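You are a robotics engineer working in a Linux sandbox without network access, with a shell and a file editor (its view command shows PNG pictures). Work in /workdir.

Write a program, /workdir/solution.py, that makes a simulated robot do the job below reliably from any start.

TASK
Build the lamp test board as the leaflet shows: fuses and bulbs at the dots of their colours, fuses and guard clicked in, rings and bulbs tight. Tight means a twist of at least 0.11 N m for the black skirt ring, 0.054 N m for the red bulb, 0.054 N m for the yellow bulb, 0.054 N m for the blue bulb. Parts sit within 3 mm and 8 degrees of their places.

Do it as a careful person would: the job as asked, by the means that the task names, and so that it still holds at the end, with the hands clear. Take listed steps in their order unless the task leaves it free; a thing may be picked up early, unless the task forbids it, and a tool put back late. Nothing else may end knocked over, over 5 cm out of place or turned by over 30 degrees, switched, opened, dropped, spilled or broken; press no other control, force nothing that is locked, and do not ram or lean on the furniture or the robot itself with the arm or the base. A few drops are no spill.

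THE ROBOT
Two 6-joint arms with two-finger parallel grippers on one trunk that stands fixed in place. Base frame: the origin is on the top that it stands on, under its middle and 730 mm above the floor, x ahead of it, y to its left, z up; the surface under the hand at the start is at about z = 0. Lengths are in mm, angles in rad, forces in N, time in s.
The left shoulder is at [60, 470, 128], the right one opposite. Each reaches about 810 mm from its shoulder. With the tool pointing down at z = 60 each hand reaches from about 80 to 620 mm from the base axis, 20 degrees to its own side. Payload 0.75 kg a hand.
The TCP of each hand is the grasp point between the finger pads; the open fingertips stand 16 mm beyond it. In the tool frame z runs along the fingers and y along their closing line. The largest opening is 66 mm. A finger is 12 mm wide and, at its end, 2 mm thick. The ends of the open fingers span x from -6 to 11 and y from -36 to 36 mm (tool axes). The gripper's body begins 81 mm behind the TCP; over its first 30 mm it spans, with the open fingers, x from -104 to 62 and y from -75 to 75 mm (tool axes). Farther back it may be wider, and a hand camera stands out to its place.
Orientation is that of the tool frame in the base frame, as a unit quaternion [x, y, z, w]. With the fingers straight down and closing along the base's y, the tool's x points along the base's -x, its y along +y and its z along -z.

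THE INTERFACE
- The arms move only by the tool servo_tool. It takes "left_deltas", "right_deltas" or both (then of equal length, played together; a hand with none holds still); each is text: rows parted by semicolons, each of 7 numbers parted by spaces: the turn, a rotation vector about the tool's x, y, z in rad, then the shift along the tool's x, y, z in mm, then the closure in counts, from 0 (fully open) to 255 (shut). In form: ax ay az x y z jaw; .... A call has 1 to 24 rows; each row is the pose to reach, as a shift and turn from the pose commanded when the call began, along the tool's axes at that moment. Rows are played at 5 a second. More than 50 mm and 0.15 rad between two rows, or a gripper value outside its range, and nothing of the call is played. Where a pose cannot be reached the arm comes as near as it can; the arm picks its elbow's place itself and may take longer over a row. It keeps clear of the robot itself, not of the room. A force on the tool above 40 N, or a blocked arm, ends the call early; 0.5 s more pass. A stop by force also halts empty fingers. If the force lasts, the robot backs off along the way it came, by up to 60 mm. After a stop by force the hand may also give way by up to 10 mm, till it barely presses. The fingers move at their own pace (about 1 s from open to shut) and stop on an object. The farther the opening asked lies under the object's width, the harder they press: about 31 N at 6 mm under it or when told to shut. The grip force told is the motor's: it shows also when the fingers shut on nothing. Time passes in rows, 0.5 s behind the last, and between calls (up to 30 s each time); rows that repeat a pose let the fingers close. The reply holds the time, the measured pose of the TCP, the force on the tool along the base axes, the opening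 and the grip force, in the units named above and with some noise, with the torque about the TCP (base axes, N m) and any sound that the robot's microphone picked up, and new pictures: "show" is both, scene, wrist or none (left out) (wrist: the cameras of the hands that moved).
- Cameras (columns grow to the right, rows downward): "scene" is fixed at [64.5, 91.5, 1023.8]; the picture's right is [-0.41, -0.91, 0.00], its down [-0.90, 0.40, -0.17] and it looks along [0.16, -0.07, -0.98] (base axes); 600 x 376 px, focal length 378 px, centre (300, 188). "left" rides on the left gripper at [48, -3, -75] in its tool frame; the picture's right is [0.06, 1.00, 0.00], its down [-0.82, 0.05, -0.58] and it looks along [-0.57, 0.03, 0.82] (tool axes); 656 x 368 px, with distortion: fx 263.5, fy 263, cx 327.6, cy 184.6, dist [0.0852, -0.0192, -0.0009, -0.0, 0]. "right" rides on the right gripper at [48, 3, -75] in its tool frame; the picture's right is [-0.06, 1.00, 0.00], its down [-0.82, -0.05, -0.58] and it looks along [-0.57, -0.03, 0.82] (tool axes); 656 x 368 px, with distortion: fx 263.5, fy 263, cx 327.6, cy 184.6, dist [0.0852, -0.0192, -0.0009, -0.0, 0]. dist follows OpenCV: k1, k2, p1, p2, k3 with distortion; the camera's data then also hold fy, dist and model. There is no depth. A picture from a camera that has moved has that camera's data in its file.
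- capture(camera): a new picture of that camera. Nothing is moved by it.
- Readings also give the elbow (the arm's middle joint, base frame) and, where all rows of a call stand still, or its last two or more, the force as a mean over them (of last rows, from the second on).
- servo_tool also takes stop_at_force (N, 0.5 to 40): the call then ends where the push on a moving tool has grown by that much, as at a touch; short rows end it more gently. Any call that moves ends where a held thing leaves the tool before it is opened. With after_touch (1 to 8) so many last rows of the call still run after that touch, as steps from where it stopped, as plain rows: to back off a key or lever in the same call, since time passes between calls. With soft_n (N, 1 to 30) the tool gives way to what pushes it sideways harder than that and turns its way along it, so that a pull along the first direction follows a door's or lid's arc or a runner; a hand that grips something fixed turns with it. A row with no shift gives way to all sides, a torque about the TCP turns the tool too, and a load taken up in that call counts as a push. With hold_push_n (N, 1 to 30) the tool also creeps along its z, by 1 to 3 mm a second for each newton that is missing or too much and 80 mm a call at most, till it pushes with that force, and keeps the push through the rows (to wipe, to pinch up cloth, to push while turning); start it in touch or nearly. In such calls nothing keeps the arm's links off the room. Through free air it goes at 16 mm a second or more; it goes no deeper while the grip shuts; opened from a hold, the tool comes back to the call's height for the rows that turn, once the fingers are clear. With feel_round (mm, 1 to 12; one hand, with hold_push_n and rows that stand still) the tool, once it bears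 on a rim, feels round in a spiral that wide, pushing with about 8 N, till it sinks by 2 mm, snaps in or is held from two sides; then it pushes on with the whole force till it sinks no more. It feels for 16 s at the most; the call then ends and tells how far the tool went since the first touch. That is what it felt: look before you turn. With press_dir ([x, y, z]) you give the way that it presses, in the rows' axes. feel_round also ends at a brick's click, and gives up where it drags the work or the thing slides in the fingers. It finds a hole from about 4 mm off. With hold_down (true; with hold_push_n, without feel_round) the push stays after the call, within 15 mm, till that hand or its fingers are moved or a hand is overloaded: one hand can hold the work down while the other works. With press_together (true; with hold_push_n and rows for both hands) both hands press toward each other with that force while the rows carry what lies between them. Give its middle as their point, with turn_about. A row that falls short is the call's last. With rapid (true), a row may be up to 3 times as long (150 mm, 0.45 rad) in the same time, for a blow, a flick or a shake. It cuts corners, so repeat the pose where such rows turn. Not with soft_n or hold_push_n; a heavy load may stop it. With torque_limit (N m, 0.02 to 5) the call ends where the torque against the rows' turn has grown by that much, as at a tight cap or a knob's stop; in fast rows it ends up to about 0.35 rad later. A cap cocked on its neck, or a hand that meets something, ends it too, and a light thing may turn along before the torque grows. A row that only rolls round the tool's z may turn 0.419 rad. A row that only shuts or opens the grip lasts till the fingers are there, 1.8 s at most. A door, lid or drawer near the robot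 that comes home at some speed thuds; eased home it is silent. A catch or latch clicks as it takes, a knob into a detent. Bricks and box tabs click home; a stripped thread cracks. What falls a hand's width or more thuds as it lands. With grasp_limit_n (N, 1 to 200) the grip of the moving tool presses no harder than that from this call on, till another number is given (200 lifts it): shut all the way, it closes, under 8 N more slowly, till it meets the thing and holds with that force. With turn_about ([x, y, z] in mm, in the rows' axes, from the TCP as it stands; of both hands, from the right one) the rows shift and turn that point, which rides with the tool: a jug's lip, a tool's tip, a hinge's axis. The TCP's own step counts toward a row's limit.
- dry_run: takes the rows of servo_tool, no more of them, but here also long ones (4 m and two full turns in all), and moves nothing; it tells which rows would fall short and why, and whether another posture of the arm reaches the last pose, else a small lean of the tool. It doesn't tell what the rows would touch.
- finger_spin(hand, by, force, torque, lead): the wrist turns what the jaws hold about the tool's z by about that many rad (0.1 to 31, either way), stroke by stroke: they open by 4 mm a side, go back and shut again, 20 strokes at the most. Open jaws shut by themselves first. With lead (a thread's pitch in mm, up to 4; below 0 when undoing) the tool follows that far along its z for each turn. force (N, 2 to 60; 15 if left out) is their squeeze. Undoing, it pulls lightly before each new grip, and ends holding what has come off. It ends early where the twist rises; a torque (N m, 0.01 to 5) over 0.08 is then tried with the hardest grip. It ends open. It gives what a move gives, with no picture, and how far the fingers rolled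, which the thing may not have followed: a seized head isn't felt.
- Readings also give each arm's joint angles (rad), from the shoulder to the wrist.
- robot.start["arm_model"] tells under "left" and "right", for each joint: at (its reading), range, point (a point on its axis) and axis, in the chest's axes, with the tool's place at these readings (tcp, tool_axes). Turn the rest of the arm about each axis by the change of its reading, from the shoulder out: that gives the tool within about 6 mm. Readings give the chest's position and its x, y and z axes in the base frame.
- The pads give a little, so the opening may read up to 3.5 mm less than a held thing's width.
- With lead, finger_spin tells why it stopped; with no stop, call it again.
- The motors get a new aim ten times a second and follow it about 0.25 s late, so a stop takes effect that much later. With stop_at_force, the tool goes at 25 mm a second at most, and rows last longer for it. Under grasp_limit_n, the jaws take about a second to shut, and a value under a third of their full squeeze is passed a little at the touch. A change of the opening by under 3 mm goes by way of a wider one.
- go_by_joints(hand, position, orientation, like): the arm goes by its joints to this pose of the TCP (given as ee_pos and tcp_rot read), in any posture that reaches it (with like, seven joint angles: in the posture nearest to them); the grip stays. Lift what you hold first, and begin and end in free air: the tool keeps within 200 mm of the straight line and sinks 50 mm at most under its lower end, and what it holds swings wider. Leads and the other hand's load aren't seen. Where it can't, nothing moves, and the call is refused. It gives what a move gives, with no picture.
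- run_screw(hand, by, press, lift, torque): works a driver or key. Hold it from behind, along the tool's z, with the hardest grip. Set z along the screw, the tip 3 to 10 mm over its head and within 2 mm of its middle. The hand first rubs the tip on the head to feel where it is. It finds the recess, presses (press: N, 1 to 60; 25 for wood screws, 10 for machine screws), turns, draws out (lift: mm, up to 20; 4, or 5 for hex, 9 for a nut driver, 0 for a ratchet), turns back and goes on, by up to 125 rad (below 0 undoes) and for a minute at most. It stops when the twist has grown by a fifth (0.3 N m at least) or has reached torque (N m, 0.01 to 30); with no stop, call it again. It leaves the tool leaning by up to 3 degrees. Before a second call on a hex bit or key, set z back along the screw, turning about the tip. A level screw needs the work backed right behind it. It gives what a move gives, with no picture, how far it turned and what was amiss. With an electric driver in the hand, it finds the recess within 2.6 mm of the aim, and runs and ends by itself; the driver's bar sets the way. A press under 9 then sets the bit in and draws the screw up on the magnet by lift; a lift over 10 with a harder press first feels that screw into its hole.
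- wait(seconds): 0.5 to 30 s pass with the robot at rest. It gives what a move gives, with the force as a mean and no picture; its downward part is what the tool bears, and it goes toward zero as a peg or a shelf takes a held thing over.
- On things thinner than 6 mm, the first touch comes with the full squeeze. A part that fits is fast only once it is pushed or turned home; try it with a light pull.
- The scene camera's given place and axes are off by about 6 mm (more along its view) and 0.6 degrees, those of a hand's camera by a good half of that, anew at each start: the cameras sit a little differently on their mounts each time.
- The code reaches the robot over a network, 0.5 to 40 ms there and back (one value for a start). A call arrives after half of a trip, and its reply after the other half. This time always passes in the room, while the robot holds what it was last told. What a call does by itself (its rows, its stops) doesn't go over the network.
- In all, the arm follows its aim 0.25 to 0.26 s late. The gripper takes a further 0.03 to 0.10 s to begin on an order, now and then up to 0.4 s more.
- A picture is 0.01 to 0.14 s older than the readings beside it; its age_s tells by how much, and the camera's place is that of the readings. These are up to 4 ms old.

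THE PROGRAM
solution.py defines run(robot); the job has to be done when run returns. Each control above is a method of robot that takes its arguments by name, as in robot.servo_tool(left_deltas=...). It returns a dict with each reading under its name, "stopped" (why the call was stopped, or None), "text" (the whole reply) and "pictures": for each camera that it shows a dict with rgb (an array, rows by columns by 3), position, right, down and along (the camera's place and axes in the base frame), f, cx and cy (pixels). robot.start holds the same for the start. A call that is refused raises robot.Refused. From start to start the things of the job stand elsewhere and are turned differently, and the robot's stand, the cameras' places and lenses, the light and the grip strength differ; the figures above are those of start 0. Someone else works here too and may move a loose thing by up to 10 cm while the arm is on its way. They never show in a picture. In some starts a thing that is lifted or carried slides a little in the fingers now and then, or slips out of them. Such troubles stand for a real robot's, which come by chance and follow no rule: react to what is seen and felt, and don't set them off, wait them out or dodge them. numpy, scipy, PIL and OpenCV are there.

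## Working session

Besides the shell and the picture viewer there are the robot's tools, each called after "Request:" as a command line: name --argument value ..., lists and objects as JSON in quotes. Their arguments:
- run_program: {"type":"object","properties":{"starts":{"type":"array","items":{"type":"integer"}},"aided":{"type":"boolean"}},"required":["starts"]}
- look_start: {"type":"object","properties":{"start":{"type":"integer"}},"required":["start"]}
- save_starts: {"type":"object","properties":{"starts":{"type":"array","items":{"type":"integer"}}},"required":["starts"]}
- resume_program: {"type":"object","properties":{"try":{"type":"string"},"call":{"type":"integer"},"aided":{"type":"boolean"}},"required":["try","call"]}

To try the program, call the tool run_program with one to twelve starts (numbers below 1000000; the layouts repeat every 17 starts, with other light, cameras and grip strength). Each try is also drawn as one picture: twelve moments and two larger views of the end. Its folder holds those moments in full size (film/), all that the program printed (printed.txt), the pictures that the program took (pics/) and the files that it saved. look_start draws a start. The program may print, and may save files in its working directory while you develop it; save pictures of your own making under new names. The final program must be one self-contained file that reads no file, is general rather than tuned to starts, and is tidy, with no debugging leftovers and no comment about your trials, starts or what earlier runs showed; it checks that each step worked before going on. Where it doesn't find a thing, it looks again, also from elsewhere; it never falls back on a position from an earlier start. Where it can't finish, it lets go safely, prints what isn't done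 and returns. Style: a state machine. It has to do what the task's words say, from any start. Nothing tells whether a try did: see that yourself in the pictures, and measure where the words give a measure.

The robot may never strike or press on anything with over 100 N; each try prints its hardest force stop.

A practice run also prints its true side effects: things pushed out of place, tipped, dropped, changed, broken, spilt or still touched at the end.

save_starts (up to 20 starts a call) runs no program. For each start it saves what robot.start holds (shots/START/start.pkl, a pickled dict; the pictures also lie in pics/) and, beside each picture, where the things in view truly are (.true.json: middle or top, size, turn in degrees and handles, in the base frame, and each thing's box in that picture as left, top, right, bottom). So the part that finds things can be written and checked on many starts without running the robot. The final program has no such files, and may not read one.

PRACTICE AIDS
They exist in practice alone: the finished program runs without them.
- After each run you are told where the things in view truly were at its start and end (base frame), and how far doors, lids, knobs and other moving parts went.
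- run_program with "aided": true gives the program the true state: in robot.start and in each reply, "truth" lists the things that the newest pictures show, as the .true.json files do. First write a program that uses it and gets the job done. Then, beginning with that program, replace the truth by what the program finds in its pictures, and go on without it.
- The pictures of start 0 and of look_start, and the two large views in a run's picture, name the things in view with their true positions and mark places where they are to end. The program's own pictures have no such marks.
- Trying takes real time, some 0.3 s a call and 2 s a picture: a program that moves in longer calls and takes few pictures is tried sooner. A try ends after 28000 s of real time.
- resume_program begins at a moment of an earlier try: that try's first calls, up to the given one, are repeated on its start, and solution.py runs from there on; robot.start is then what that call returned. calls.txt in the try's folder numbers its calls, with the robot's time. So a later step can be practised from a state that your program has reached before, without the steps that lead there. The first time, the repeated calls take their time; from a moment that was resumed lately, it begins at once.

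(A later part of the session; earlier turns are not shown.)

```bash
cd /workdir; cat src/a_geom.py src/c_arm.py src/d_fingers.py
```

```text
import itertools
import re

import cv2
import numpy as np
from scipy.optimize import least_squares
from scipy.spatial.transform import Rotation

# ---------------------------------------------------------------- geometry

X, Y, Z = np.eye(3)


def unit(v):
    v = np.asarray(v, float)
    return v / np.maximum(np.linalg.norm(v, axis=-1, keepdims=True), 1e-12)


def length(v):
    return float(np.linalg.norm(v))


def turn(vector):
    """Rotation matrix of a rotation vector."""
    return cv2.Rodrigues(np.asarray(vector, float))[0]


def turn_vector(matrix):
    return Rotation.from_matrix(matrix).as_rotvec()


def turn_onto(a, b):
    """The least rotation that takes the direction a to the direction b."""
    axis = np.cross(a, b)
    return turn(unit(axis) * np.arctan2(length(axis), np.dot(a, b)))


def wrap(angle, period=2 * np.pi):
    return (angle + period / 2) % period - period / 2


def pose(rotation=np.eye(3), position=(0, 0, 0)):
    T = np.eye(4)
    T[:3, :3] = rotation
    T[:3, 3] = position
    return T


def shift(x, y, z):
    return pose(position=(x, y, z))


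def raised(T, height):
    return shift(0, 0, height) @ T


def spin(angle):
    return pose(turn(Z * angle))


def inverse(T):
    return pose(T[:3, :3].T, -T[:3, :3].T @ T[:3, 3])


def apply(T, points):
    return np.asarray(points, float) @ T[:3, :3].T + T[:3, 3]


def step_pose(step):
    """Pose of six numbers: a shift and a rotation vector."""
    return pose(turn(step[3:]), step[:3])


def pose_step(T):
    return np.r_[T[:3, 3], turn_vector(T[:3, :3])]


def heading(direction):
    return float(np.arctan2(direction[1], direction[0]))


def level(angle):
    """The level unit vector with this heading."""
    return np.array([np.cos(angle), np.sin(angle), 0.0])


def tilt(T):
    return float(np.arccos(np.clip(T[2, 2], -1, 1)))


def pointing_down(position, yaw, pitch=0.0):
    """Tool pose with the fingers down; its camera looks toward the heading yaw."""
    return pose(turn(Z * yaw) @ turn(-Y * pitch) @ np.diag([-1.0, 1.0, -1.0]), position)
from b_view import *

# ---------------------------------------------------------------- the arms

JOINTS = [0, 1, 3, 4, 5, 6]
OPEN = 66.0
FINGER_END = 16.0
STIFFNESS = np.array([43.0, 265.0, 227.0, 10.0, 37.0, 10.0]) * 1000  # N mm per rad
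FRICTION = np.array([5.0, 12.0, 9.0, 1.5, 2.0, 4.5]) / 1000  # rad by which a moving joint trails its aim
SLIDING, TOUCH = 0.011, 0.014  # the shoulder's lead that lets it sink, and that on top of it for a light push
ROLL = np.eye(6)[5]
ROW_SHIFT, ROW_TURN, ROWS_A_CALL = 40.0, 0.125, 21


class Trouble(Exception):
    """A step did not go as planned."""


class Chain:
    """The geometry of one arm."""

    def __init__(self, model, chest):
        at, points, axes = (np.array(model[key], float)[JOINTS] for key in ("at", "point", "axis"))
        self.limits = np.array(model["range"], float)[JOINTS]
        self.shoulder = points[1] + np.round(chest)
        self.sense = np.sign(axes[0, 2])
        upper = turn(-Y * at[1]) @ turn(-axes[0] * at[0]) @ (points[2] - points[1])
        self.upper = upper * [1, 0, 1]
        self.fore = length(points[4] - points[2])
        self.hand = length(model["tcp"] - points[4])

    def frames(self, q):
        """The tool's pose, and a point on each joint's axis with that axis."""
        links = (0 * Z, self.upper, self.fore * Z, 0 * Z, 0 * Z, self.hand * Z)
        roll = self.sense * Z
        R, place, points, axes = np.eye(3), self.shoulder, [], []
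        for angle, axis, link in zip(q, (roll, Y, Y, roll, Y, roll), links):
            points.append(place)
            axes.append(R @ axis)
            R = R @ turn(axis * angle)
            place = place + R @ link
        return pose(R, place), np.array(points), np.array(axes)

    def tool(self, q):
        return self.frames(q)[0]

    def jacobian(self, q):
        T, points, axes = self.frames(q)
        return np.vstack([np.cross(axes, T[:3, 3] - points).T, axes.T])

    def solve(self, T, margin=None):
        """Joint angles of a tool pose; with a margin, None unless they keep that far from their limits."""
        wrist = T[:3, 3] - self.hand * T[:3, 2] - self.shoulder
        span, upper = length(wrist), length(self.upper)
        cosine = (span ** 2 - upper ** 2 - self.fore ** 2) / (2 * upper * self.fore)
        bend = np.arccos(np.clip(cosine, -1, 1))
        crook = np.arctan2(self.upper[0], self.upper[2])
        lift = np.arctan2(self.fore * np.sin(bend), upper + self.fore * np.cos(bend))
        waist = heading(wrist)
        shoulder = np.arctan2(length(wrist[:2]), wrist[2]) - lift - crook
        R = (turn(Z * waist) @ turn(Y * (shoulder + bend + crook))).T @ T[:3, :3]
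        q = np.array([waist, shoulder, bend + crook, np.arctan2(R[1, 2], R[0, 2]),
                      np.arccos(np.clip(R[2, 2], -1, 1)), np.arctan2(R[2, 1], -R[2, 0])])
        q[[0, 3, 5]] *= self.sense
        if margin is None:
            return q
        free = np.all(q > self.limits[:, 0] + margin) and np.all(q < self.limits[:, 1] - margin)
        return q if free and bend > 0.25 + margin and q[4] > 0.2 + margin and abs(q[3]) < 1.9 else None

    def sag(self, q):
        """How far each joint's aim lies from the joint under the arm's own weight."""
        elbow = (turn(Y * q[1]) @ self.upper)[0]
        fore = self.fore * np.sin(q[1] + q[2])
        return np.array([0, -0.0572 * elbow - 0.0242 * fore, -0.036 * fore, 0, 0, 0]) / 1000


class Arm:
    """One arm with its gripper. Poses are true ones: the joints' zero offsets are allowed for."""

    def __init__(self, robot, name):
        start = robot.start
        self.robot, self.name = robot, name
        self.chain = Chain(start["arm_model"][name], start["chest position"])
        self.side = np.sign(self.chain.shoulder[1])
        self.offsets = np.zeros(6)
        self.jaw, self.snaps = OPEN, 0
        self.take(start)
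        self.told_mount = inverse(self.chain.tool(self.q)) @ View(start["pictures"][name]).told
        self.mount = self.told_mount
        self.lose_aim()

    def take(self, reply):
        def reading(key):
            return reply[f"{self.name}_{key}"]

        q = np.array(reading("joint angles"))[JOINTS]
        T, rotation = self.chain.tool(q), Rotation.from_quat(reading("tcp_rot")).as_matrix()
        miss = np.r_[reading("ee_pos") - T[:3, 3], turn_vector(rotation @ T[:3, :3].T), np.zeros(6)]
        trust = np.repeat([1 / 0.06, 1 / 0.0007, 1 / 0.0006, 1 / 0.0006], 3)
        slopes = np.vstack([self.chain.jacobian(q), np.eye(6)]) * trust[:, None]
        self.q = q + np.linalg.lstsq(slopes, miss * trust, rcond=None)[0]
        self.width, self.grip = reading("width"), reading("grip_force")
        self.force, self.twist = np.array(reading("ft_force")), float(reading("torque") @ rotation[:, 2])
        self.stopped = reply.get("stopped")
        self.snaps += any(line.startswith("heard") and ("snap" in line or "click" in line) for line in reply["text"].splitlines())

    def lose_aim(self):
        """The commanded pose is no longer known exactly."""
        self.aim = self.q + self.chain.sag(self.q)
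        self.way = np.zeros(6)
        self.aim_known = False

    def fix_aim(self):
        """In free air: commands the pose outright, so that it is known again."""
        if self.aim_known:
            return
        aim = self.q + self.chain.sag(self.q)
        T = self.chain.tool(aim)
        try:
            reply = self.robot.go_by_joints(hand=self.name, position=T[:3, 3].tolist(), like=np.insert(aim, 2, 0).tolist(),
                                            orientation=Rotation.from_matrix(T[:3, :3]).as_quat().tolist())
        except self.robot.Refused:
            return
        self.take(reply)
        self.aim, self.aim_known = aim, not reply["stopped"]

    @property
    def tool(self):
        return self.chain.tool(self.q + self.offsets)

    def camera_at(self, q):
        return self.chain.tool(q + self.offsets) @ self.mount

    def solve(self, T, margin=None):
        """Motor angles of a true tool pose."""
        q = self.chain.solve(T, margin)
        if q is None:
            return None
        q = q - self.offsets
        return q if margin is None else self.chain.solve(self.chain.tool(q), margin)

    def rows(self, aims):
        origin = inverse(self.chain.tool(self.aim))
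        closure = int(np.clip(round((OPEN - self.jaw) / 0.26), 0, 255))
        rows, last = [], np.zeros(3)
        for aim in aims:
            step = pose_step(origin @ self.chain.tool(aim))
            last = min(step[3:], step[3:] - 2 * np.pi * unit(step[3:]), key=lambda vector: length(vector - last))
            rows.append(" ".join(f"{v:.5f}" for v in (*last, *step[:3])) + f" {closure}")
        return ";".join(rows)

    def play(self, aims, **options):
        """Plays joint aims as rows."""
        rows, last = [], self.aim
        for aim in aims:
            step = pose_step(inverse(self.chain.tool(last)) @ self.chain.tool(aim))
            count = 1 + int(max(length(step[:3]) / 47, length(step[3:]) / (0.143 if length(step[:5]) > 1e-6 else 0.41)))
            rows += [last + (aim - last) * (k + 1) / count for k in range(count)]
            last = aim
        for first in range(0, len(rows), ROWS_A_CALL):
            part = rows[first:first + ROWS_A_CALL]
            reply = self.robot.servo_tool(**{f"{self.name}_deltas": self.rows(part)}, **options)
            self.take(reply)
            self.aim = part[-1]
            if reply["stopped"] or "out of reach" in reply["text"]:
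                self.lose_aim()
                raise Trouble(f"the {self.name} arm stopped: {reply['stopped'] or 'it cannot get there'}")
        return reply

    def follow(self, path):
        """Takes the motors through these angles, with aims that lead by the sag and the friction."""
        lead, last, begin = self.aim - self.q - self.chain.sag(self.q), self.q, self.q
        way, aims = self.way, []
        for q in path:
            step = q - last
            toward = np.sign(step) * FRICTION * 0.85 - lead
            turning = (np.sign(step) != way) & (toward * step > 0)
            lead = lead + np.clip(toward, *np.outer([-1, 1], np.abs(step) * np.where(turning, 12.0, 0.03)))
            way = np.where(np.sign(step) == way, way, 0)
            aims.append(q + self.chain.sag(q) + lead)
            last = q
        self.play(aims)
        moved = (self.q - begin) * np.sign(step) > 0.0015
        self.way = np.where(moved & (lead * step > 0), np.sign(step), 0)

    def between(self, first, last, share):
        """Motor angles part of the way along a straight line of the tool, which rolls the way its joint allows."""
        a, b = self.chain.tool(first), self.chain.tool(last)
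        lean = turn(turn_vector(turn_onto(a[:3, 2], b[:3, 2])) * share)
        q = self.chain.solve(pose(lean @ a[:3, :3], a[:3, 3] + (b[:3, 3] - a[:3, 3]) * share))
        q[5] = first[5] + (last[5] - first[5]) * share
        return q

    def straight(self, first, last, pace=ROW_SHIFT):
        """Motor angles, row by row, on the straight way between two postures, easing in and out."""
        a, b = self.chain.tool(first), self.chain.tool(last)
        distance = length(b[:3, 3] - a[:3, 3])
        poses = [self.chain.tool(self.between(first, last, share)) for share in np.linspace(0, 1, 5)]
        angle = sum(length(pose_step(inverse(p) @ n)[3:]) for p, n in zip(poses, poses[1:]))
        count = max(1, int(np.ceil(max(1.3 * distance / pace, 1.1 * angle / ROW_TURN) + min(distance / 8, 2.0))))
        speed = np.minimum(np.minimum(np.arange(count) + 1, 0.6 * (count - np.arange(count))), np.clip(count / 4, 1.5, 3))
        return [self.between(first, last, share) for share in np.cumsum(speed) / speed.sum()]

    def move(self, goal, pace=ROW_SHIFT):
        self.follow(self.straight(self.q, self.solve(goal), pace))

    def can_take(self, postures):
        """Asks the robot which of these neighbouring postures the arm can take without meeting the robot itself."""
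        home = self.solve(pointing_down((260, 250 * self.side, 200), -0.8 * self.side))
        way = [self.between(self.aim, home, 0.5), home, self.between(home, postures[0], 0.5)]
        reply = self.robot.dry_run(**{f"{self.name}_deltas": self.rows(way + list(postures))})
        short = re.search(r"fall short: row ([\d, ]+)", reply["text"])
        #D if short: log('  dry', reply['text'])
        rows = [int(row) for row in re.findall(r"\d+", short[1])] if short else []
        return np.array([len(way) + index + 1 not in rows for index in range(len(postures))])

    def wrist_trim(self, aside):
        """The turn of the wrist, which has the least friction, that shifts the tool sideways by this much."""
        trim = np.linalg.lstsq(self.chain.jacobian(self.q + self.offsets)[:3, 3:5], aside, rcond=0.2)[0]
        return np.r_[0, 0, 0, trim, trim[0] * -np.cos(self.q[4])]

    def shoulder_way(self):
        """How the tool moves for each rad that the shoulder alone lowers it."""
        return self.chain.jacobian(self.q + self.offsets)[:3, 1]

    def aside(self, goal):
        """How far beside a goal the shoulder alone would lower the tool."""
        miss, way = goal[:3, 3] - self.tool[:3, 3], self.shoulder_way()
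        return miss - way * miss[2] / way[2]

    def resting_aim(self):
        """The aim with which the shoulder and the elbow stick where they are."""
        return np.r_[self.aim[0], (self.q + self.chain.sag(self.q))[1:3], self.aim[3:]]

    def sinking_aim(self, lead):
        """The aim with which the shoulder sinks by this angle or pushes, while the elbow is only braced."""
        return self.resting_aim() + [0, SLIDING + lead, 0.4 * lead, 0, 0, 0]

    def trim(self, goal, within):
        """Trims the wrist till the shoulder would lower the tool onto the goal. Tiny steps need a leap of the roll."""
        for _ in range(7):
            miss, twist = self.aside(goal), pose_step(inverse(self.tool) @ goal)[5] * self.chain.sense
            if length(miss) <= within and abs(twist) < 0.014 * within:
                return
            aim = self.resting_aim() + 0.8 * (self.wrist_trim(miss) + twist * ROLL)
            self.play([aim - np.copysign(0.04, self.q[5]) * ROLL, aim, aim])

    def line_up(self, goal, above, within):
        """Brings the tool so far above a goal that the shoulder alone can do the rest."""
        q = self.solve(goal)
        way = self.chain.jacobian(q + self.offsets)[:3, 1]
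        self.follow(self.straight(self.q, q + np.eye(6)[1] * above / way[2], 25.0))
        self.trim(goal, within)

    def sink(self, gate, depth=0.0):
        """Lowers the tool through a pose and so far beyond it, or till it rests on something with a light push.

        Only the shoulder is driven, as that shoves nothing aside; the wrist makes up for its arc afterwards.
        """
        extra, made_up = 0.0, 0.0
        for _ in range(10):
            before, way = self.tool[2, 3], self.shoulder_way()
            beyond = gate[2, 3] - before
            if beyond > depth - 0.9:
                return
            lead = min((beyond - depth) / way[2] + extra, TOUCH)
            trim = self.wrist_trim(way * [1, 1, 0] / way[2] * max(beyond - made_up, 0))
            made_up = max(beyond, made_up)
            self.play([self.sinking_aim(share * lead) + trim for share in (0.5, 1)])
            if before - self.tool[2, 3] < 0.7:
                if lead == TOUCH:
                    return
                extra += 0.004

    def rest(self):
        """Takes the push off the tool where it stands."""
        self.play([self.q + self.chain.sag(self.q)])
        self.way = np.zeros(6)

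    def press(self, force):
        """Pushes straight down on what the tool rests on."""
        lead = self.chain.jacobian(self.q + self.offsets)[2] * -force / STIFFNESS
        aim = self.q + self.chain.sag(self.q) + lead + np.eye(6)[1] * SLIDING * 0.6
        self.play([(self.aim + aim) / 2, aim, aim])

    def set_jaw(self, opening, squeeze=200):
        self.jaw = opening
        self.play([self.aim], grasp_limit_n=squeeze)

    def roll(self, angle, pace, **options):
        """Turns the last joint alone to this angle, by so many rad a row; tells whether the torque stopped it."""
        count = int(abs(angle - self.aim[5]) / pace) + 1
        try:
            self.play(list(np.linspace(self.aim, np.r_[self.aim[:5], angle], count + 1)[1:]), **options)
        except Trouble:
            if "torque" not in (self.stopped or ""):
                raise
            self.aim = self.q
        return bool(self.stopped)
from c_arm import *

# ---------------------------------------------------------------- the fingers in their own camera

# Corners of a finger in the tool's axes; y counts from its inner face.
TIP_NEAR, TIP_FAR, TIP_OUTER = (8.4, 0, 15.3), (-1.15, 0, 15.3), (8.63, 1.97, 15.3)
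ROOT_FAR, MIDDLE_OUTER = (-19.2, 5.07, -35), (13.85, 13.08, -10)
FINGER_BODIES = (
    np.array([TIP_NEAR, TIP_FAR, TIP_OUTER, (-1.2, 2, 15.3), (-32, 8.6, -70), (-32, 26, -70), (18.5, 23, -32),
              (19, 5, -38), (20, 26, -66), (20, 7, -66)]),
    np.array([(x, y, z) for y in (5.2, 24.5) for x, z in ((19, -38), (26.5, -45), (30, -50), (32, -55), (32, -60),
                                                          (28, -66), (0, -80))]),
)


def on_fingers(points, width):
    return [(np.asarray(points, float) + Y * width / 2) * [1, side, 1] for side in (-1, 1)]


def finger_edges(width):
    darker = -unit([1, 0.6, 0.2])
    edges = []
    for side, (near, far, outer, root, middle) in zip(
            (-1, 1), on_fingers([TIP_NEAR, TIP_FAR, TIP_OUTER, ROOT_FAR, MIDDLE_OUTER], width)):
        edges += [line(near, far, side * Y, darker, 1.0)[1:-1], line(far, root, side * Y, darker)[1:],
                  line(outer, middle, -X, darker, 1.5)[1:]]
    return joined(edges)


def hide_fingers(view, mount, width, grow=2):
    for body in FINGER_BODIES:
        for corners in on_fingers(body, width):
            view.cover(view.hidden, apply(inverse(mount), corners), grow)


def fit_fingers(view, mount, width):
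    """Fits the outline of the fingers; the values are the camera's step from this mount."""
    edges = finger_edges(width)
    spread = [5, 5, 7, 0.007, 0.007, 0.007]

    def place(values):
        return inverse(mount @ step_pose(values))

    starts = [np.r_[x, y, z, 0, 0, 0] for x in (-3, 3) for y in (-3, 3) for z in (-5, 5)]
    fits = [Fit(view, lambda eye: edges, place, spread, (20, 12, 6, 2.5), start=start) for start in starts]
    return max(fits, key=lambda fit: fit.support)
```

```bash
cd /workdir; cat src/h_station.py src/i_plan.py src/f_room.py
```

```text
from g_parts import *

# ---------------------------------------------------------------- moving about and looking

PARK = (300, 470, 260)
# For the left hand: x, y, z, yaw and pitch in degrees. The right hand mirrors them.
SURVEY = ((380, 380, 230, 0, -20), (380, 150, 230, 0, -20), (230, 130, 230, 0, -20), (100, 200, 230, -70, -15),
          (200, 330, 230, -20, -20))
SECOND_SURVEY = ((440, 300, 220, 50, 10), (420, 120, 200, -60, 10), (300, 60, 200, 30, -10), (170, 90, 220, -110, -10),
                 (90, 180, 200, -165, 0), (380, 470, 220, -70, 0))
SAFE_HEIGHT = 125.0  # of the tool, above every part of the kit


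class Part:
    """One part of the kit. Its pose is None while its place is not known."""

    def __init__(self, kind):
        self.kind, self.pose, self.seat = kind, None, None
        self.wedged = False  # the fingers caught something else along with it

    @property
    def middle(self):
        return apply(self.pose, self.kind.middle)


class Station:
    """The two arms and what is known of the table."""

    def __init__(self, robot, parts):
        self.robot, self.parts = robot, parts
        self.arms = [Arm(robot, name) for name in ("left", "right")]
        self.room = Room()
        self.board = None
        self.views, self.sightings, self.finger_fits = [], [], {}
        self.finds = []  # each kind and pose in which a part was found

    def bodies(self, without=None):
        """The corners of the base and of each part whose place is known."""
        if self.board is None:
            return []
        return [apply(self.board, box(*BOARD_HALF, 0, BOARD_TOP))] + self.part_bodies(without)

    def part_bodies(self, without=None):
        return [apply(part.pose, part.kind.corners) for part in self.parts if part.pose is not None and part is not without]

    def move_board(self, seen):
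        board = shift(*seen[:2, 3], 0) @ spin(heading(seen[:3, 0]))
        for part in self.parts:
            if part.seat is not None:
                part.pose = board @ inverse(self.board) @ part.pose
        self.board = board

    def clearance(self, arm, q, solids, points=None):
        points = apply(arm.chain.tool(q + arm.offsets), hand_points(arm.width) if points is None else points)
        return min(solids.clearances(points).min(), self.room.clearance(points), arm_clearance(arm, q))

    def park(self, arm):
        goal = pointing_down(np.multiply(PARK, [1, arm.side, 1]), 0.0)
        if length(goal[:3, 3] - arm.tool[:3, 3]) > 60:
            q = arm.solve(goal)
            q[5] = np.clip(arm.q[5], -1.6, 1.6)
            self.travel(arm, arm.chain.tool(q + arm.offsets), alone=False)

    def make_way_for(self, arm):
        self.park(next(other for other in self.arms if other is not arm))

    def travel(self, arm, goal, load=None, alone=True):
        """Takes the tool to a pose by the lowest way that is clear. The load's corners are in the tool's axes."""
        if alone:
            self.make_way_for(arm)
        arm.fix_aim()
        solids, here = Solids(self.bodies()), arm.tool
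        points = hand_points(max(arm.width, arm.jaw))
        points = points if load is None else np.vstack([points, load])
        ends = [arm.q, arm.solve(goal)]
        enough = min([20.0] + [self.clearance(arm, q, solids, points) - 2 for q in ends])
        middle = (here[:3, 3] + goal[:3, 3]) / 2
        best = (-np.inf, ends)
        for rise, detour in itertools.product((None, 0, 20, 45, 80, 140), (0, 0.5, 1)):
            stops = list(ends)
            if rise is not None:
                height = max(here[2, 3], goal[2, 3]) + rise
                stops[1:1] = [arm.solve(shift(0, 0, height - T[2, 3]) @ T) for T in (here, goal)]
            if detour:
                half = len(stops) // 2
                q = arm.between(stops[half - 1], stops[half], 0.5)
                aside = ([260, 200 * arm.side, 0] - middle) * [detour, detour, 0]
                stops.insert(half, np.r_[arm.chain.solve(shift(*aside) @ arm.chain.tool(q))[:5], q[5]])
            stops = stops[:1] + [b for a, b in zip(stops, stops[1:]) if length(b - a) > 0.004]
            way = [q for a, b in zip(stops, stops[1:]) for q in arm.straight(a, b)] or ends[1:]
            least = min(self.clearance(arm, q, solids, points) for q in way)
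            if least > best[0] + 2:
                best = (least, way)
            if least >= enough:
                break
        #D if best[0] < 8: log('tight way', best[0], enough, goal[:3, 3])
        arm.follow(best[1])

    def look(self, arm):
        reply = arm.play([arm.aim], show="wrist")
        view = View(reply["pictures"][arm.name], arm.q)
        if arm.width > OPEN - 1 and self.board is None:
            fit = fit_fingers(view, arm.told_mount, OPEN)
            if arm.name not in self.finger_fits or fit.support > self.finger_fits[arm.name].support:
                self.finger_fits[arm.name] = fit
                arm.mount = arm.told_mount @ step_pose(fit.values)
        view.camera = arm.camera_at(view.q)
        hide_fingers(view, arm.mount, arm.width)
        #D event('view', arm=arm.name, q=arm.q, truth=SPY.truth, width=arm.width, camera=view.camera, mount=arm.mount, tool=arm.tool, board=self.board)
        return view

    def viewpoint(self, arm, target, distance, roll, pitch=0.0, lowest=SAFE_HEIGHT):
        """A tool pose from which the camera sees the target beside the fingers, leaning outward if it must."""
        outward = heading(target - arm.chain.shoulder)
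        solids = Solids(self.bodies())
        for lean in np.radians([0, 8, -8, 16, -16, 24, 32, -24, 40]):
            T = pose(turn(-level(outward + np.pi / 2) * lean)) @ pointing_down(0 * Z, outward + roll, pitch)
            T[:3, 3] = target - T[:3, :3] @ (arm.mount[:3, 3] + distance * unit([-0.25, 0, 1]))
            T[2, 3] = max(T[2, 3], lowest + 70 * abs(np.sin(lean)))
            q = arm.solve(T, 0.04)
            if q is not None and self.clearance(arm, q, solids, hand_points(OPEN)) > 15:
                return T
        return None

    def look_from(self, arm, goal):
        """A picture from this pose, or from as near to it as the arm gets."""
        try:
            self.travel(arm, goal)
        except Trouble:
            arm.move(raised(arm.tool, 30))
        return self.look(arm)

    def survey_from(self, arm, goal):
        view = self.look_from(arm, goal)
        self.views.append((arm, view))
        fit = find_board(view)
        if fit is not None:
            self.sightings.append(Sighting(arm, view, fit))

    def rounds(self, spots, arms=None):
        """Each arm with each of these poses to look from."""
        return [(arm, pointing_down((x, y * arm.side, z), np.radians(yaw * arm.side), np.radians(pitch)))
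                for arm in arms or self.arms for x, y, z, yaw, pitch in spots]

    def calibrate(self):
        self.board = calibrate(self.arms, self.sightings, [self.finger_fits[arm.name] for arm in self.arms])
        for arm, view in self.views:
            view.camera = arm.camera_at(view.q)

    def chart(self):
        #D if not self.views: return
        known = self.bodies()[:1] + [apply(T, kind.corners) for kind, T in self.finds]
        self.room.chart([view for _, view in self.views], lambda view: view.hidden_with(known))

    def hidden_from_search(self, view):
        """What a search for loose parts passes over: the parts that are known, and the base's dots and clips."""
        marks = [box(*BLOCK_HALF, BOARD_TOP, 33) + FUSE_Y * Y] + [lamp_dot(i) + lathe((6, 0)) for i in range(3)]
        return view.hidden_with(self.part_bodies() + [apply(self.board, mark) for mark in marks])

    def take_stock(self, kind, views, doubted=()):
        """Gives the missing parts of a kind the places on which the pictures agree best."""
        missing = [part for part in self.parts if part.kind is kind and part.pose is None]
        if not missing:
            return
        masks = [self.hidden_from_search(view) for view in views]
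        fits = sorted((fit for view, mask in zip(views, masks) for fit in kind.seek(view, mask)), key=lambda fit: -fit.score)
        places, ranked = list(doubted), []
        for fit in fits:
            middle = apply(fit.pose, kind.middle)
            if len(ranked) == 10 or any(length((middle - other)[:2]) < 18 for other in places):
                continue
            places.append(middle)
            checks = [kind.fit(view, fit.pose, hidden=mask) for view, mask in zip(views, masks)
                      if unit(view.camera[:3, 3] - middle)[2] > 0.55 and view.shows(view.project(middle), mask)]
            scores = [check.score for check in checks if check.share > 0.6]
            remote = np.clip(max(middle[0] - 560, abs(middle[1]) - 450) / 1000, 0, 0.1)
            ranked.append(((sum(scores) + fit.score + 0.5) / (len(scores) + 2) - remote, fit.pose))
        ranked.sort(key=lambda entry: -entry[0])
        #D log('stock', kind.name, *[f'{e:.2f}{truth_error(kind, T)}' for e, T in ranked[:len(missing) + 2]])
        for part, (evidence, T) in zip(missing, ranked):
            if evidence > 0.6:
                part.pose = T
                self.finds.append((kind, T))

    def see_board(self, view, near, held=()):
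        """The base's pose as a picture shows it round the point near, or None if it is not where it was."""
        hidden = view.hidden_with(self.part_bodies() + list(held))
        for spread, reaches in (([1.5, 1.5, 0.6, 0.003, 0.003, 0.01], (8, 4, 2.5)), ([6, 6, 0.6, 0.003, 0.003, 0.08], (24, 10, 4, 2.5))):
            fit = fit_board(view, self.board, spread, reaches, hidden, near)
            #D log('  board', fit.support, fit.count, fit.values[:3], fit.values[3:] * 1000, np.sqrt(np.diag(fit.covariance))[:3])
            if fit.support > 0.75 and fit.count >= 30:
                seen = view.camera @ fit.local
                self.move_board(seen)
                return seen
        return None

    def study_board(self):
        """Looks at the base from many sides with each hand, which tells how the arms truly stand."""
        self.calibrate()
        for arm in self.arms[::-1]:
            middle = apply(self.board, (0, -15, BOARD_TOP))
            nearer = self.board[:3, 0] * np.sign(self.board[:3, 0] @ (arm.chain.shoulder - middle))
            for roll, along, distance, pitch in ((0.0, -30, 190, 0.2), (1.0, 70, 230, -0.25), (2.4, 0, 190, 0.0),
                                                 (1.6, -40, 180, 0.15), (0.0, 50, 260, -0.3), (-1.2, 80, 180, 0.1),
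                                                 (-2.3, 20, 240, -0.2), (-1.6, -20, 180, -0.1)):
                goal = self.viewpoint(arm, middle + along * nearer, distance, roll * arm.side, pitch)
                if goal is not None:
                    self.survey_from(arm, goal)
        self.calibrate()
from h_station import *

# ---------------------------------------------------------------- choosing hand and grip

HOVER = 22.0  # how far above its goal the tool stops to look
STOPOVER_COST = 1.2  # of setting a part down on the way to grip it anew


def opening_for(kind):
    return min(kind.width + 17, OPEN)


def stretch_cost(q):
    """An arm that is nearly straight lands less exactly."""
    return 2 * max(1.4 - q[2], 0) ** 2 + 12 * max(0.95 - q[2], 0) ** 2


def solids_beside(station, part, place):
    """The base and the other parts, but for those that are stacked at this place."""
    board, *others = station.bodies(part)
    return Solids([board] + [body for body in others if length((body.mean(0) - place)[:2]) > 8])


class Plan:
    """Which arm takes a part, how it holds it, and the part's poses when it is taken and when it is let go."""

    def __init__(self, cost=np.inf, arm=None, grip=None, source=None, target=None):
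        self.cost, self.arm, self.grip, self.source, self.target = cost, arm, grip, source, target
        self.final = True


class Planner:
    """Finds the cheapest way to take a part to its seat."""

    def __init__(self, station, part, target, barred):
        self.station, self.part, self.kind, self.target, self.barred = station, part, part.kind, target, barred
        self.solids = solids_beside(station, part, target[:3, 3])
        self.points = hand_points(opening_for(part.kind))

    def cost_at(self, arm, tool, rise):
        """What it costs to work with the tool in this pose, coming from so far above."""
        q, above = arm.solve(tool, 0.06), arm.solve(raised(tool, rise), 0.03)
        if q is None or above is None or apply(tool, self.points)[:, 2].min() < -2.5:
            return np.inf
        if any(other is arm and length(pose_step(inverse(T) @ tool) * [1, 1, 1, 50, 50, 50]) < 15 for other, T in self.barred):
            return np.inf
        room = min(self.station.clearance(arm, angles, self.solids, self.points) for angles in (q, above))
        crowding = 0.03 * max(8 - room, 0) + 0.1 * max(2 - room, 0) ** 2
        return stretch_cost(q) + 0.03 * q[5] ** 2 + 0.5 * (np.pi - tilt(tool)) + crowding

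    def best_turn(self, arm, T, grip, rise):
        """The cost and pose of the cheapest of the part's like poses."""
        options = [T @ same for same in self.kind.symmetries()]
        tools = [option @ inverse(grip) for option in options]
        costs = [self.cost_at(arm, tool, rise) if tool[2, 2] < -0.6 else np.inf for tool in tools]
        return min(costs), options[int(np.argmin(costs))]

    def direct(self, source, targets, grips, limit=np.inf):
        """The cheapest plan, if one costs less than the limit, that takes the part from a pose to one of these."""
        best = Plan(limit)
        for arm in self.station.arms:
            if max(length((T[:3, 3] - arm.chain.shoulder)[:2]) for T in (source, targets[0])) > 740:
                continue
            for cost, grip in grips:
                if cost >= best.cost:
                    continue
                taking, turned = self.best_turn(arm, source, grip, 50)
                for target in targets if cost + taking < best.cost else ():
                    leaving, goal = self.best_turn(arm, target, grip, self.kind.entry + HOVER)
                    if cost + taking + leaving < best.cost:
                        best = Plan(cost + taking + leaving, arm, grip, turned, goal)
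        return best

    def stopovers(self):
        """Bare places on the table for the part, the handiest first."""
        room, size = self.station.room, np.linalg.norm(self.kind.corners[:, :2], axis=1).max()
        places = room.places[::2, ::2][room.bare[::2, ::2] > size]
        free = np.minimum(Solids(self.station.bodies(self.part)).clearances(places), room.at(room.bare, places))
        for kind, T in self.station.finds:
            if kind.rack:
                free = np.minimum(free, np.linalg.norm(places - T[:3, 3], axis=1) - kind.rack)
        spans = np.array([np.linalg.norm((places - arm.chain.shoulder)[:, :2], axis=1) for arm in self.station.arms])
        first, second = (spans[int(T[1, 3] < 0)] for T in (self.part.pose, self.target))
        costs = (np.maximum(first - 520, 0) + np.maximum(second - 520, 0) + 3 * np.maximum(260 - spans.min(0), 0)
                 + 5 * np.maximum(size + 25 - free, 0) + 2 * np.maximum(150 - np.hypot(*places[:, :2].T), 0)
                 + 0.1 * np.linalg.norm(places - self.target[:3, 3], axis=1))
        costs[(free < size + 4) | (first > 680) | (second > 680)] = np.inf
        chosen = []
        while len(chosen) < 4 and costs.min(initial=np.inf) < np.inf:
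            chosen.append(places[costs.argmin()])
            costs[np.linalg.norm(places - chosen[-1], axis=1) < 50] = np.inf
        return chosen

    def plan(self):
        kind, source, grips = self.kind, self.part.pose, self.kind.grips()
        best = Plan() if self.part.wedged else self.direct(source, [self.target], grips)
        for place in self.stopovers() if best.cost > STOPOVER_COST + 0.2 else ():
            spots = [shift(*place[:2], -kind.corners[:, 2].min()) @ spin(angle) for angle in np.arange(0, kind.period or 0.1, np.pi / 3)]
            there = self.direct(source, spots, kind.end_grips() if self.part.wedged else grips, best.cost - STOPOVER_COST)
            if there.arm is not None:
                onward = self.direct(there.target, [self.target], grips, best.cost - STOPOVER_COST - there.cost)
                if onward.arm is not None:
                    there.cost, there.final = there.cost + STOPOVER_COST + onward.cost, False
                    best = there
        return best


class Sweep:
    """The longest clockwise stroke that an arm's last joint can make with open fingers round a seated part."""

    ROLLS = np.linspace(-2.6, 2.6, 21)

    def __init__(self, station, arm, part):
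        self.arm, self.first, self.span = arm, 0.0, 0.0
        centre = apply(part.pose, part.kind.handle) + (part.kind.depth - 6) * Z
        if arm.solve(self.tool_at(centre), 0.03) is None:
            return
        solids, points = solids_beside(station, part, centre), hand_points(OPEN)
        postures = [arm.solve(self.tool_at(centre, roll)) for roll in self.ROLLS]
        free = arm.can_take(postures) & [station.clearance(arm, q, solids, points) > 0 for q in postures]
        for is_free, run in itertools.groupby(zip(free, self.ROLLS), key=lambda pair: pair[0]):
            rolls = [roll for _, roll in run]
            if is_free and rolls[-1] - rolls[0] > self.span:
                self.first, self.span = rolls[0], rolls[-1] - rolls[0]

    def tool_at(self, centre, roll=None):
        """The upright tool at a place, as it stands at the begin of a stroke or at another roll."""
        arm = self.arm
        q = arm.solve(pointing_down(centre, 0.0))
        q[5] = (self.first if roll is None else roll) * arm.chain.sense
        return arm.chain.tool(q + arm.offsets)
from e_board import *

# ---------------------------------------------------------------- what stands in the way

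POLE_RADIUS = 20.0  # of the robot's mast, at the origin
STAND_HALF = 560.0  # a wall may stand right beside the robot, so the elbows stay within its width
CLUTTER_TOP, CLUTTER_SLOPE = 35.0, 2.0  # unknown things: their height at the rim, and its rise inward


def box(half_x, half_y, bottom, top):
    return np.array(list(itertools.product((-half_x, half_x), (-half_y, half_y), (bottom, top))), float)


def lathe(*profile):
    """Corners of a round body from its (radius, height) pairs."""
    return np.vstack([circle(Z * height, radius * 1.01, count=16).points for radius, height in profile])


def hand_points(width):
    """Points on the outside of the gripper, in the tool's axes."""
    finger = [(x, y, z) for z, xs, ys in ((15.5, (-1, 8.5), (0, 2)), (7, (-4.5, 10), (1, 5.7)), (-2, (-7.5, 12), (2, 9.6)),
                                          (-15, (-12, 15), (3, 15)), (-32, (-18, 18), (5, 23)),
                                          (-55, (-27, 32), (7, 26))) for x in xs for y in ys]
    body = [(x, y, -81) for x in (-35, 0, 35) for y in (-75, -40, 0, 40, 75)]
    brackets = [(x, y, z) for x, z in ((-104, -81), (-70, -81), (65, -62), (80, -85)) for y in (-25, 25)]
    return np.vstack(on_fingers(finger, width) + [body, brackets])


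class Solids:
    """Upright prisms round sets of corners."""

    def __init__(self, bodies):
        angles = np.arange(16) * np.pi / 8
        turns = [np.radians(cv2.minAreaRect(body[:, :2].astype(np.float32))[2]) + angles for body in bodies]
        self.normals = np.array([[np.cos(a), np.sin(a)] for a in turns]).reshape(-1, 2, 16)
        self.extents = np.array([(body[:, :2] @ n).max(0) for body, n in zip(bodies, self.normals)]).reshape(-1, 1, 16)
        self.tops = np.array([body[:, 2].max() for body in bodies]).reshape(-1, 1)

    def clearances(self, points):
        aside = (points[:, :2] @ self.normals - self.extents).max(2)
        return np.maximum(aside, points[:, 2] - self.tops).min(0, initial=100.0)


class Room:
    """A map of the table: where it is bare, and where things stand that are no part of the job."""

    CELL, CORNER, CELLS = 4.0, np.array([-120.0, -720.0]), (200, 360)

    def __init__(self):
        cells = np.stack(np.meshgrid(*map(np.arange, self.CELLS), indexing="ij"), -1)
        self.places = np.dstack([self.CORNER + cells * self.CELL, np.zeros(self.CELLS)])
        self.depth = np.full(self.CELLS, -100.0)
        self.bare = np.zeros(self.CELLS)

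    def inset(self, mask):
        return cv2.distanceTransform(mask.astype(np.uint8), cv2.DIST_L2, 5) * self.CELL

    def chart(self, views, known_in):
        """Maps the table from pictures; known_in(view) masks the job's own things."""
        wood, other, seen = np.zeros((3,) + self.CELLS)
        for view in views:
            pixels = view.project(self.places)
            shown = view.shows(pixels) & (unit(view.camera[:3, 3] - self.places)[..., 2] > 0.45)
            open_to_view = shown & view.shows(pixels, known_in(view))
            wooden = view.sample(view.wooden().astype(np.uint8), pixels, cv2.INTER_NEAREST) > 0
            steepness = unit(view.camera[:3, 3] - self.places)[..., 2] ** 6
            wood += steepness * (open_to_view & wooden)
            other += steepness * (open_to_view & ~wooden)
            seen += shown
        free = cv2.morphologyEx(((seen > 0) & (wood >= 0.7 * other)).astype(np.uint8), cv2.MORPH_CLOSE, np.ones((2, 2)))
        _, labels, boxes, _ = cv2.connectedComponentsWithStats(free, connectivity=4)
        free = labels == 1 + boxes[1:, 4].argmax()
        self.depth = self.inset(~free) - self.inset(free)
        self.bare = self.inset(free & (wood >= 2 * other))

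    def at(self, layer, points):
        cells = np.clip(np.round((points[..., :2] - self.CORNER) / self.CELL), 0, np.array(self.CELLS) - 1).astype(int)
        return layer[cells[..., 0], cells[..., 1]]

    def clearance(self, points):
        """How far points keep from the unknown things and from the robot's mast."""
        depth, height = self.at(self.depth, points), points[:, 2]
        low = np.maximum(-depth, height - CLUTTER_TOP)
        leaning = (height - CLUTTER_SLOPE * np.minimum(depth, 150)) / np.hypot(1, CLUTTER_SLOPE)
        return float(min(low.min(), leaning.min(), np.hypot(points[:, 0], points[:, 1]).min() - POLE_RADIUS))


def arm_clearance(arm, q):
    """How far the arm's links keep from the robot's mast and from where a wall may stand."""
    tool, joints, _ = arm.chain.frames(q)
    crook = joints[0] + turn(Z * q[0] * arm.chain.sense) @ turn(Y * q[1]) @ (Z * arm.chain.upper[2])
    links = np.vstack([np.linspace(joints[2], joints[4], 8), np.linspace(joints[4], apply(tool, -81 * Z), 4)])
    return min(np.hypot(links[:, 0], links[:, 1]).min() - POLE_RADIUS - 40, STAND_HALF - abs(crook[1]) - 10)
```

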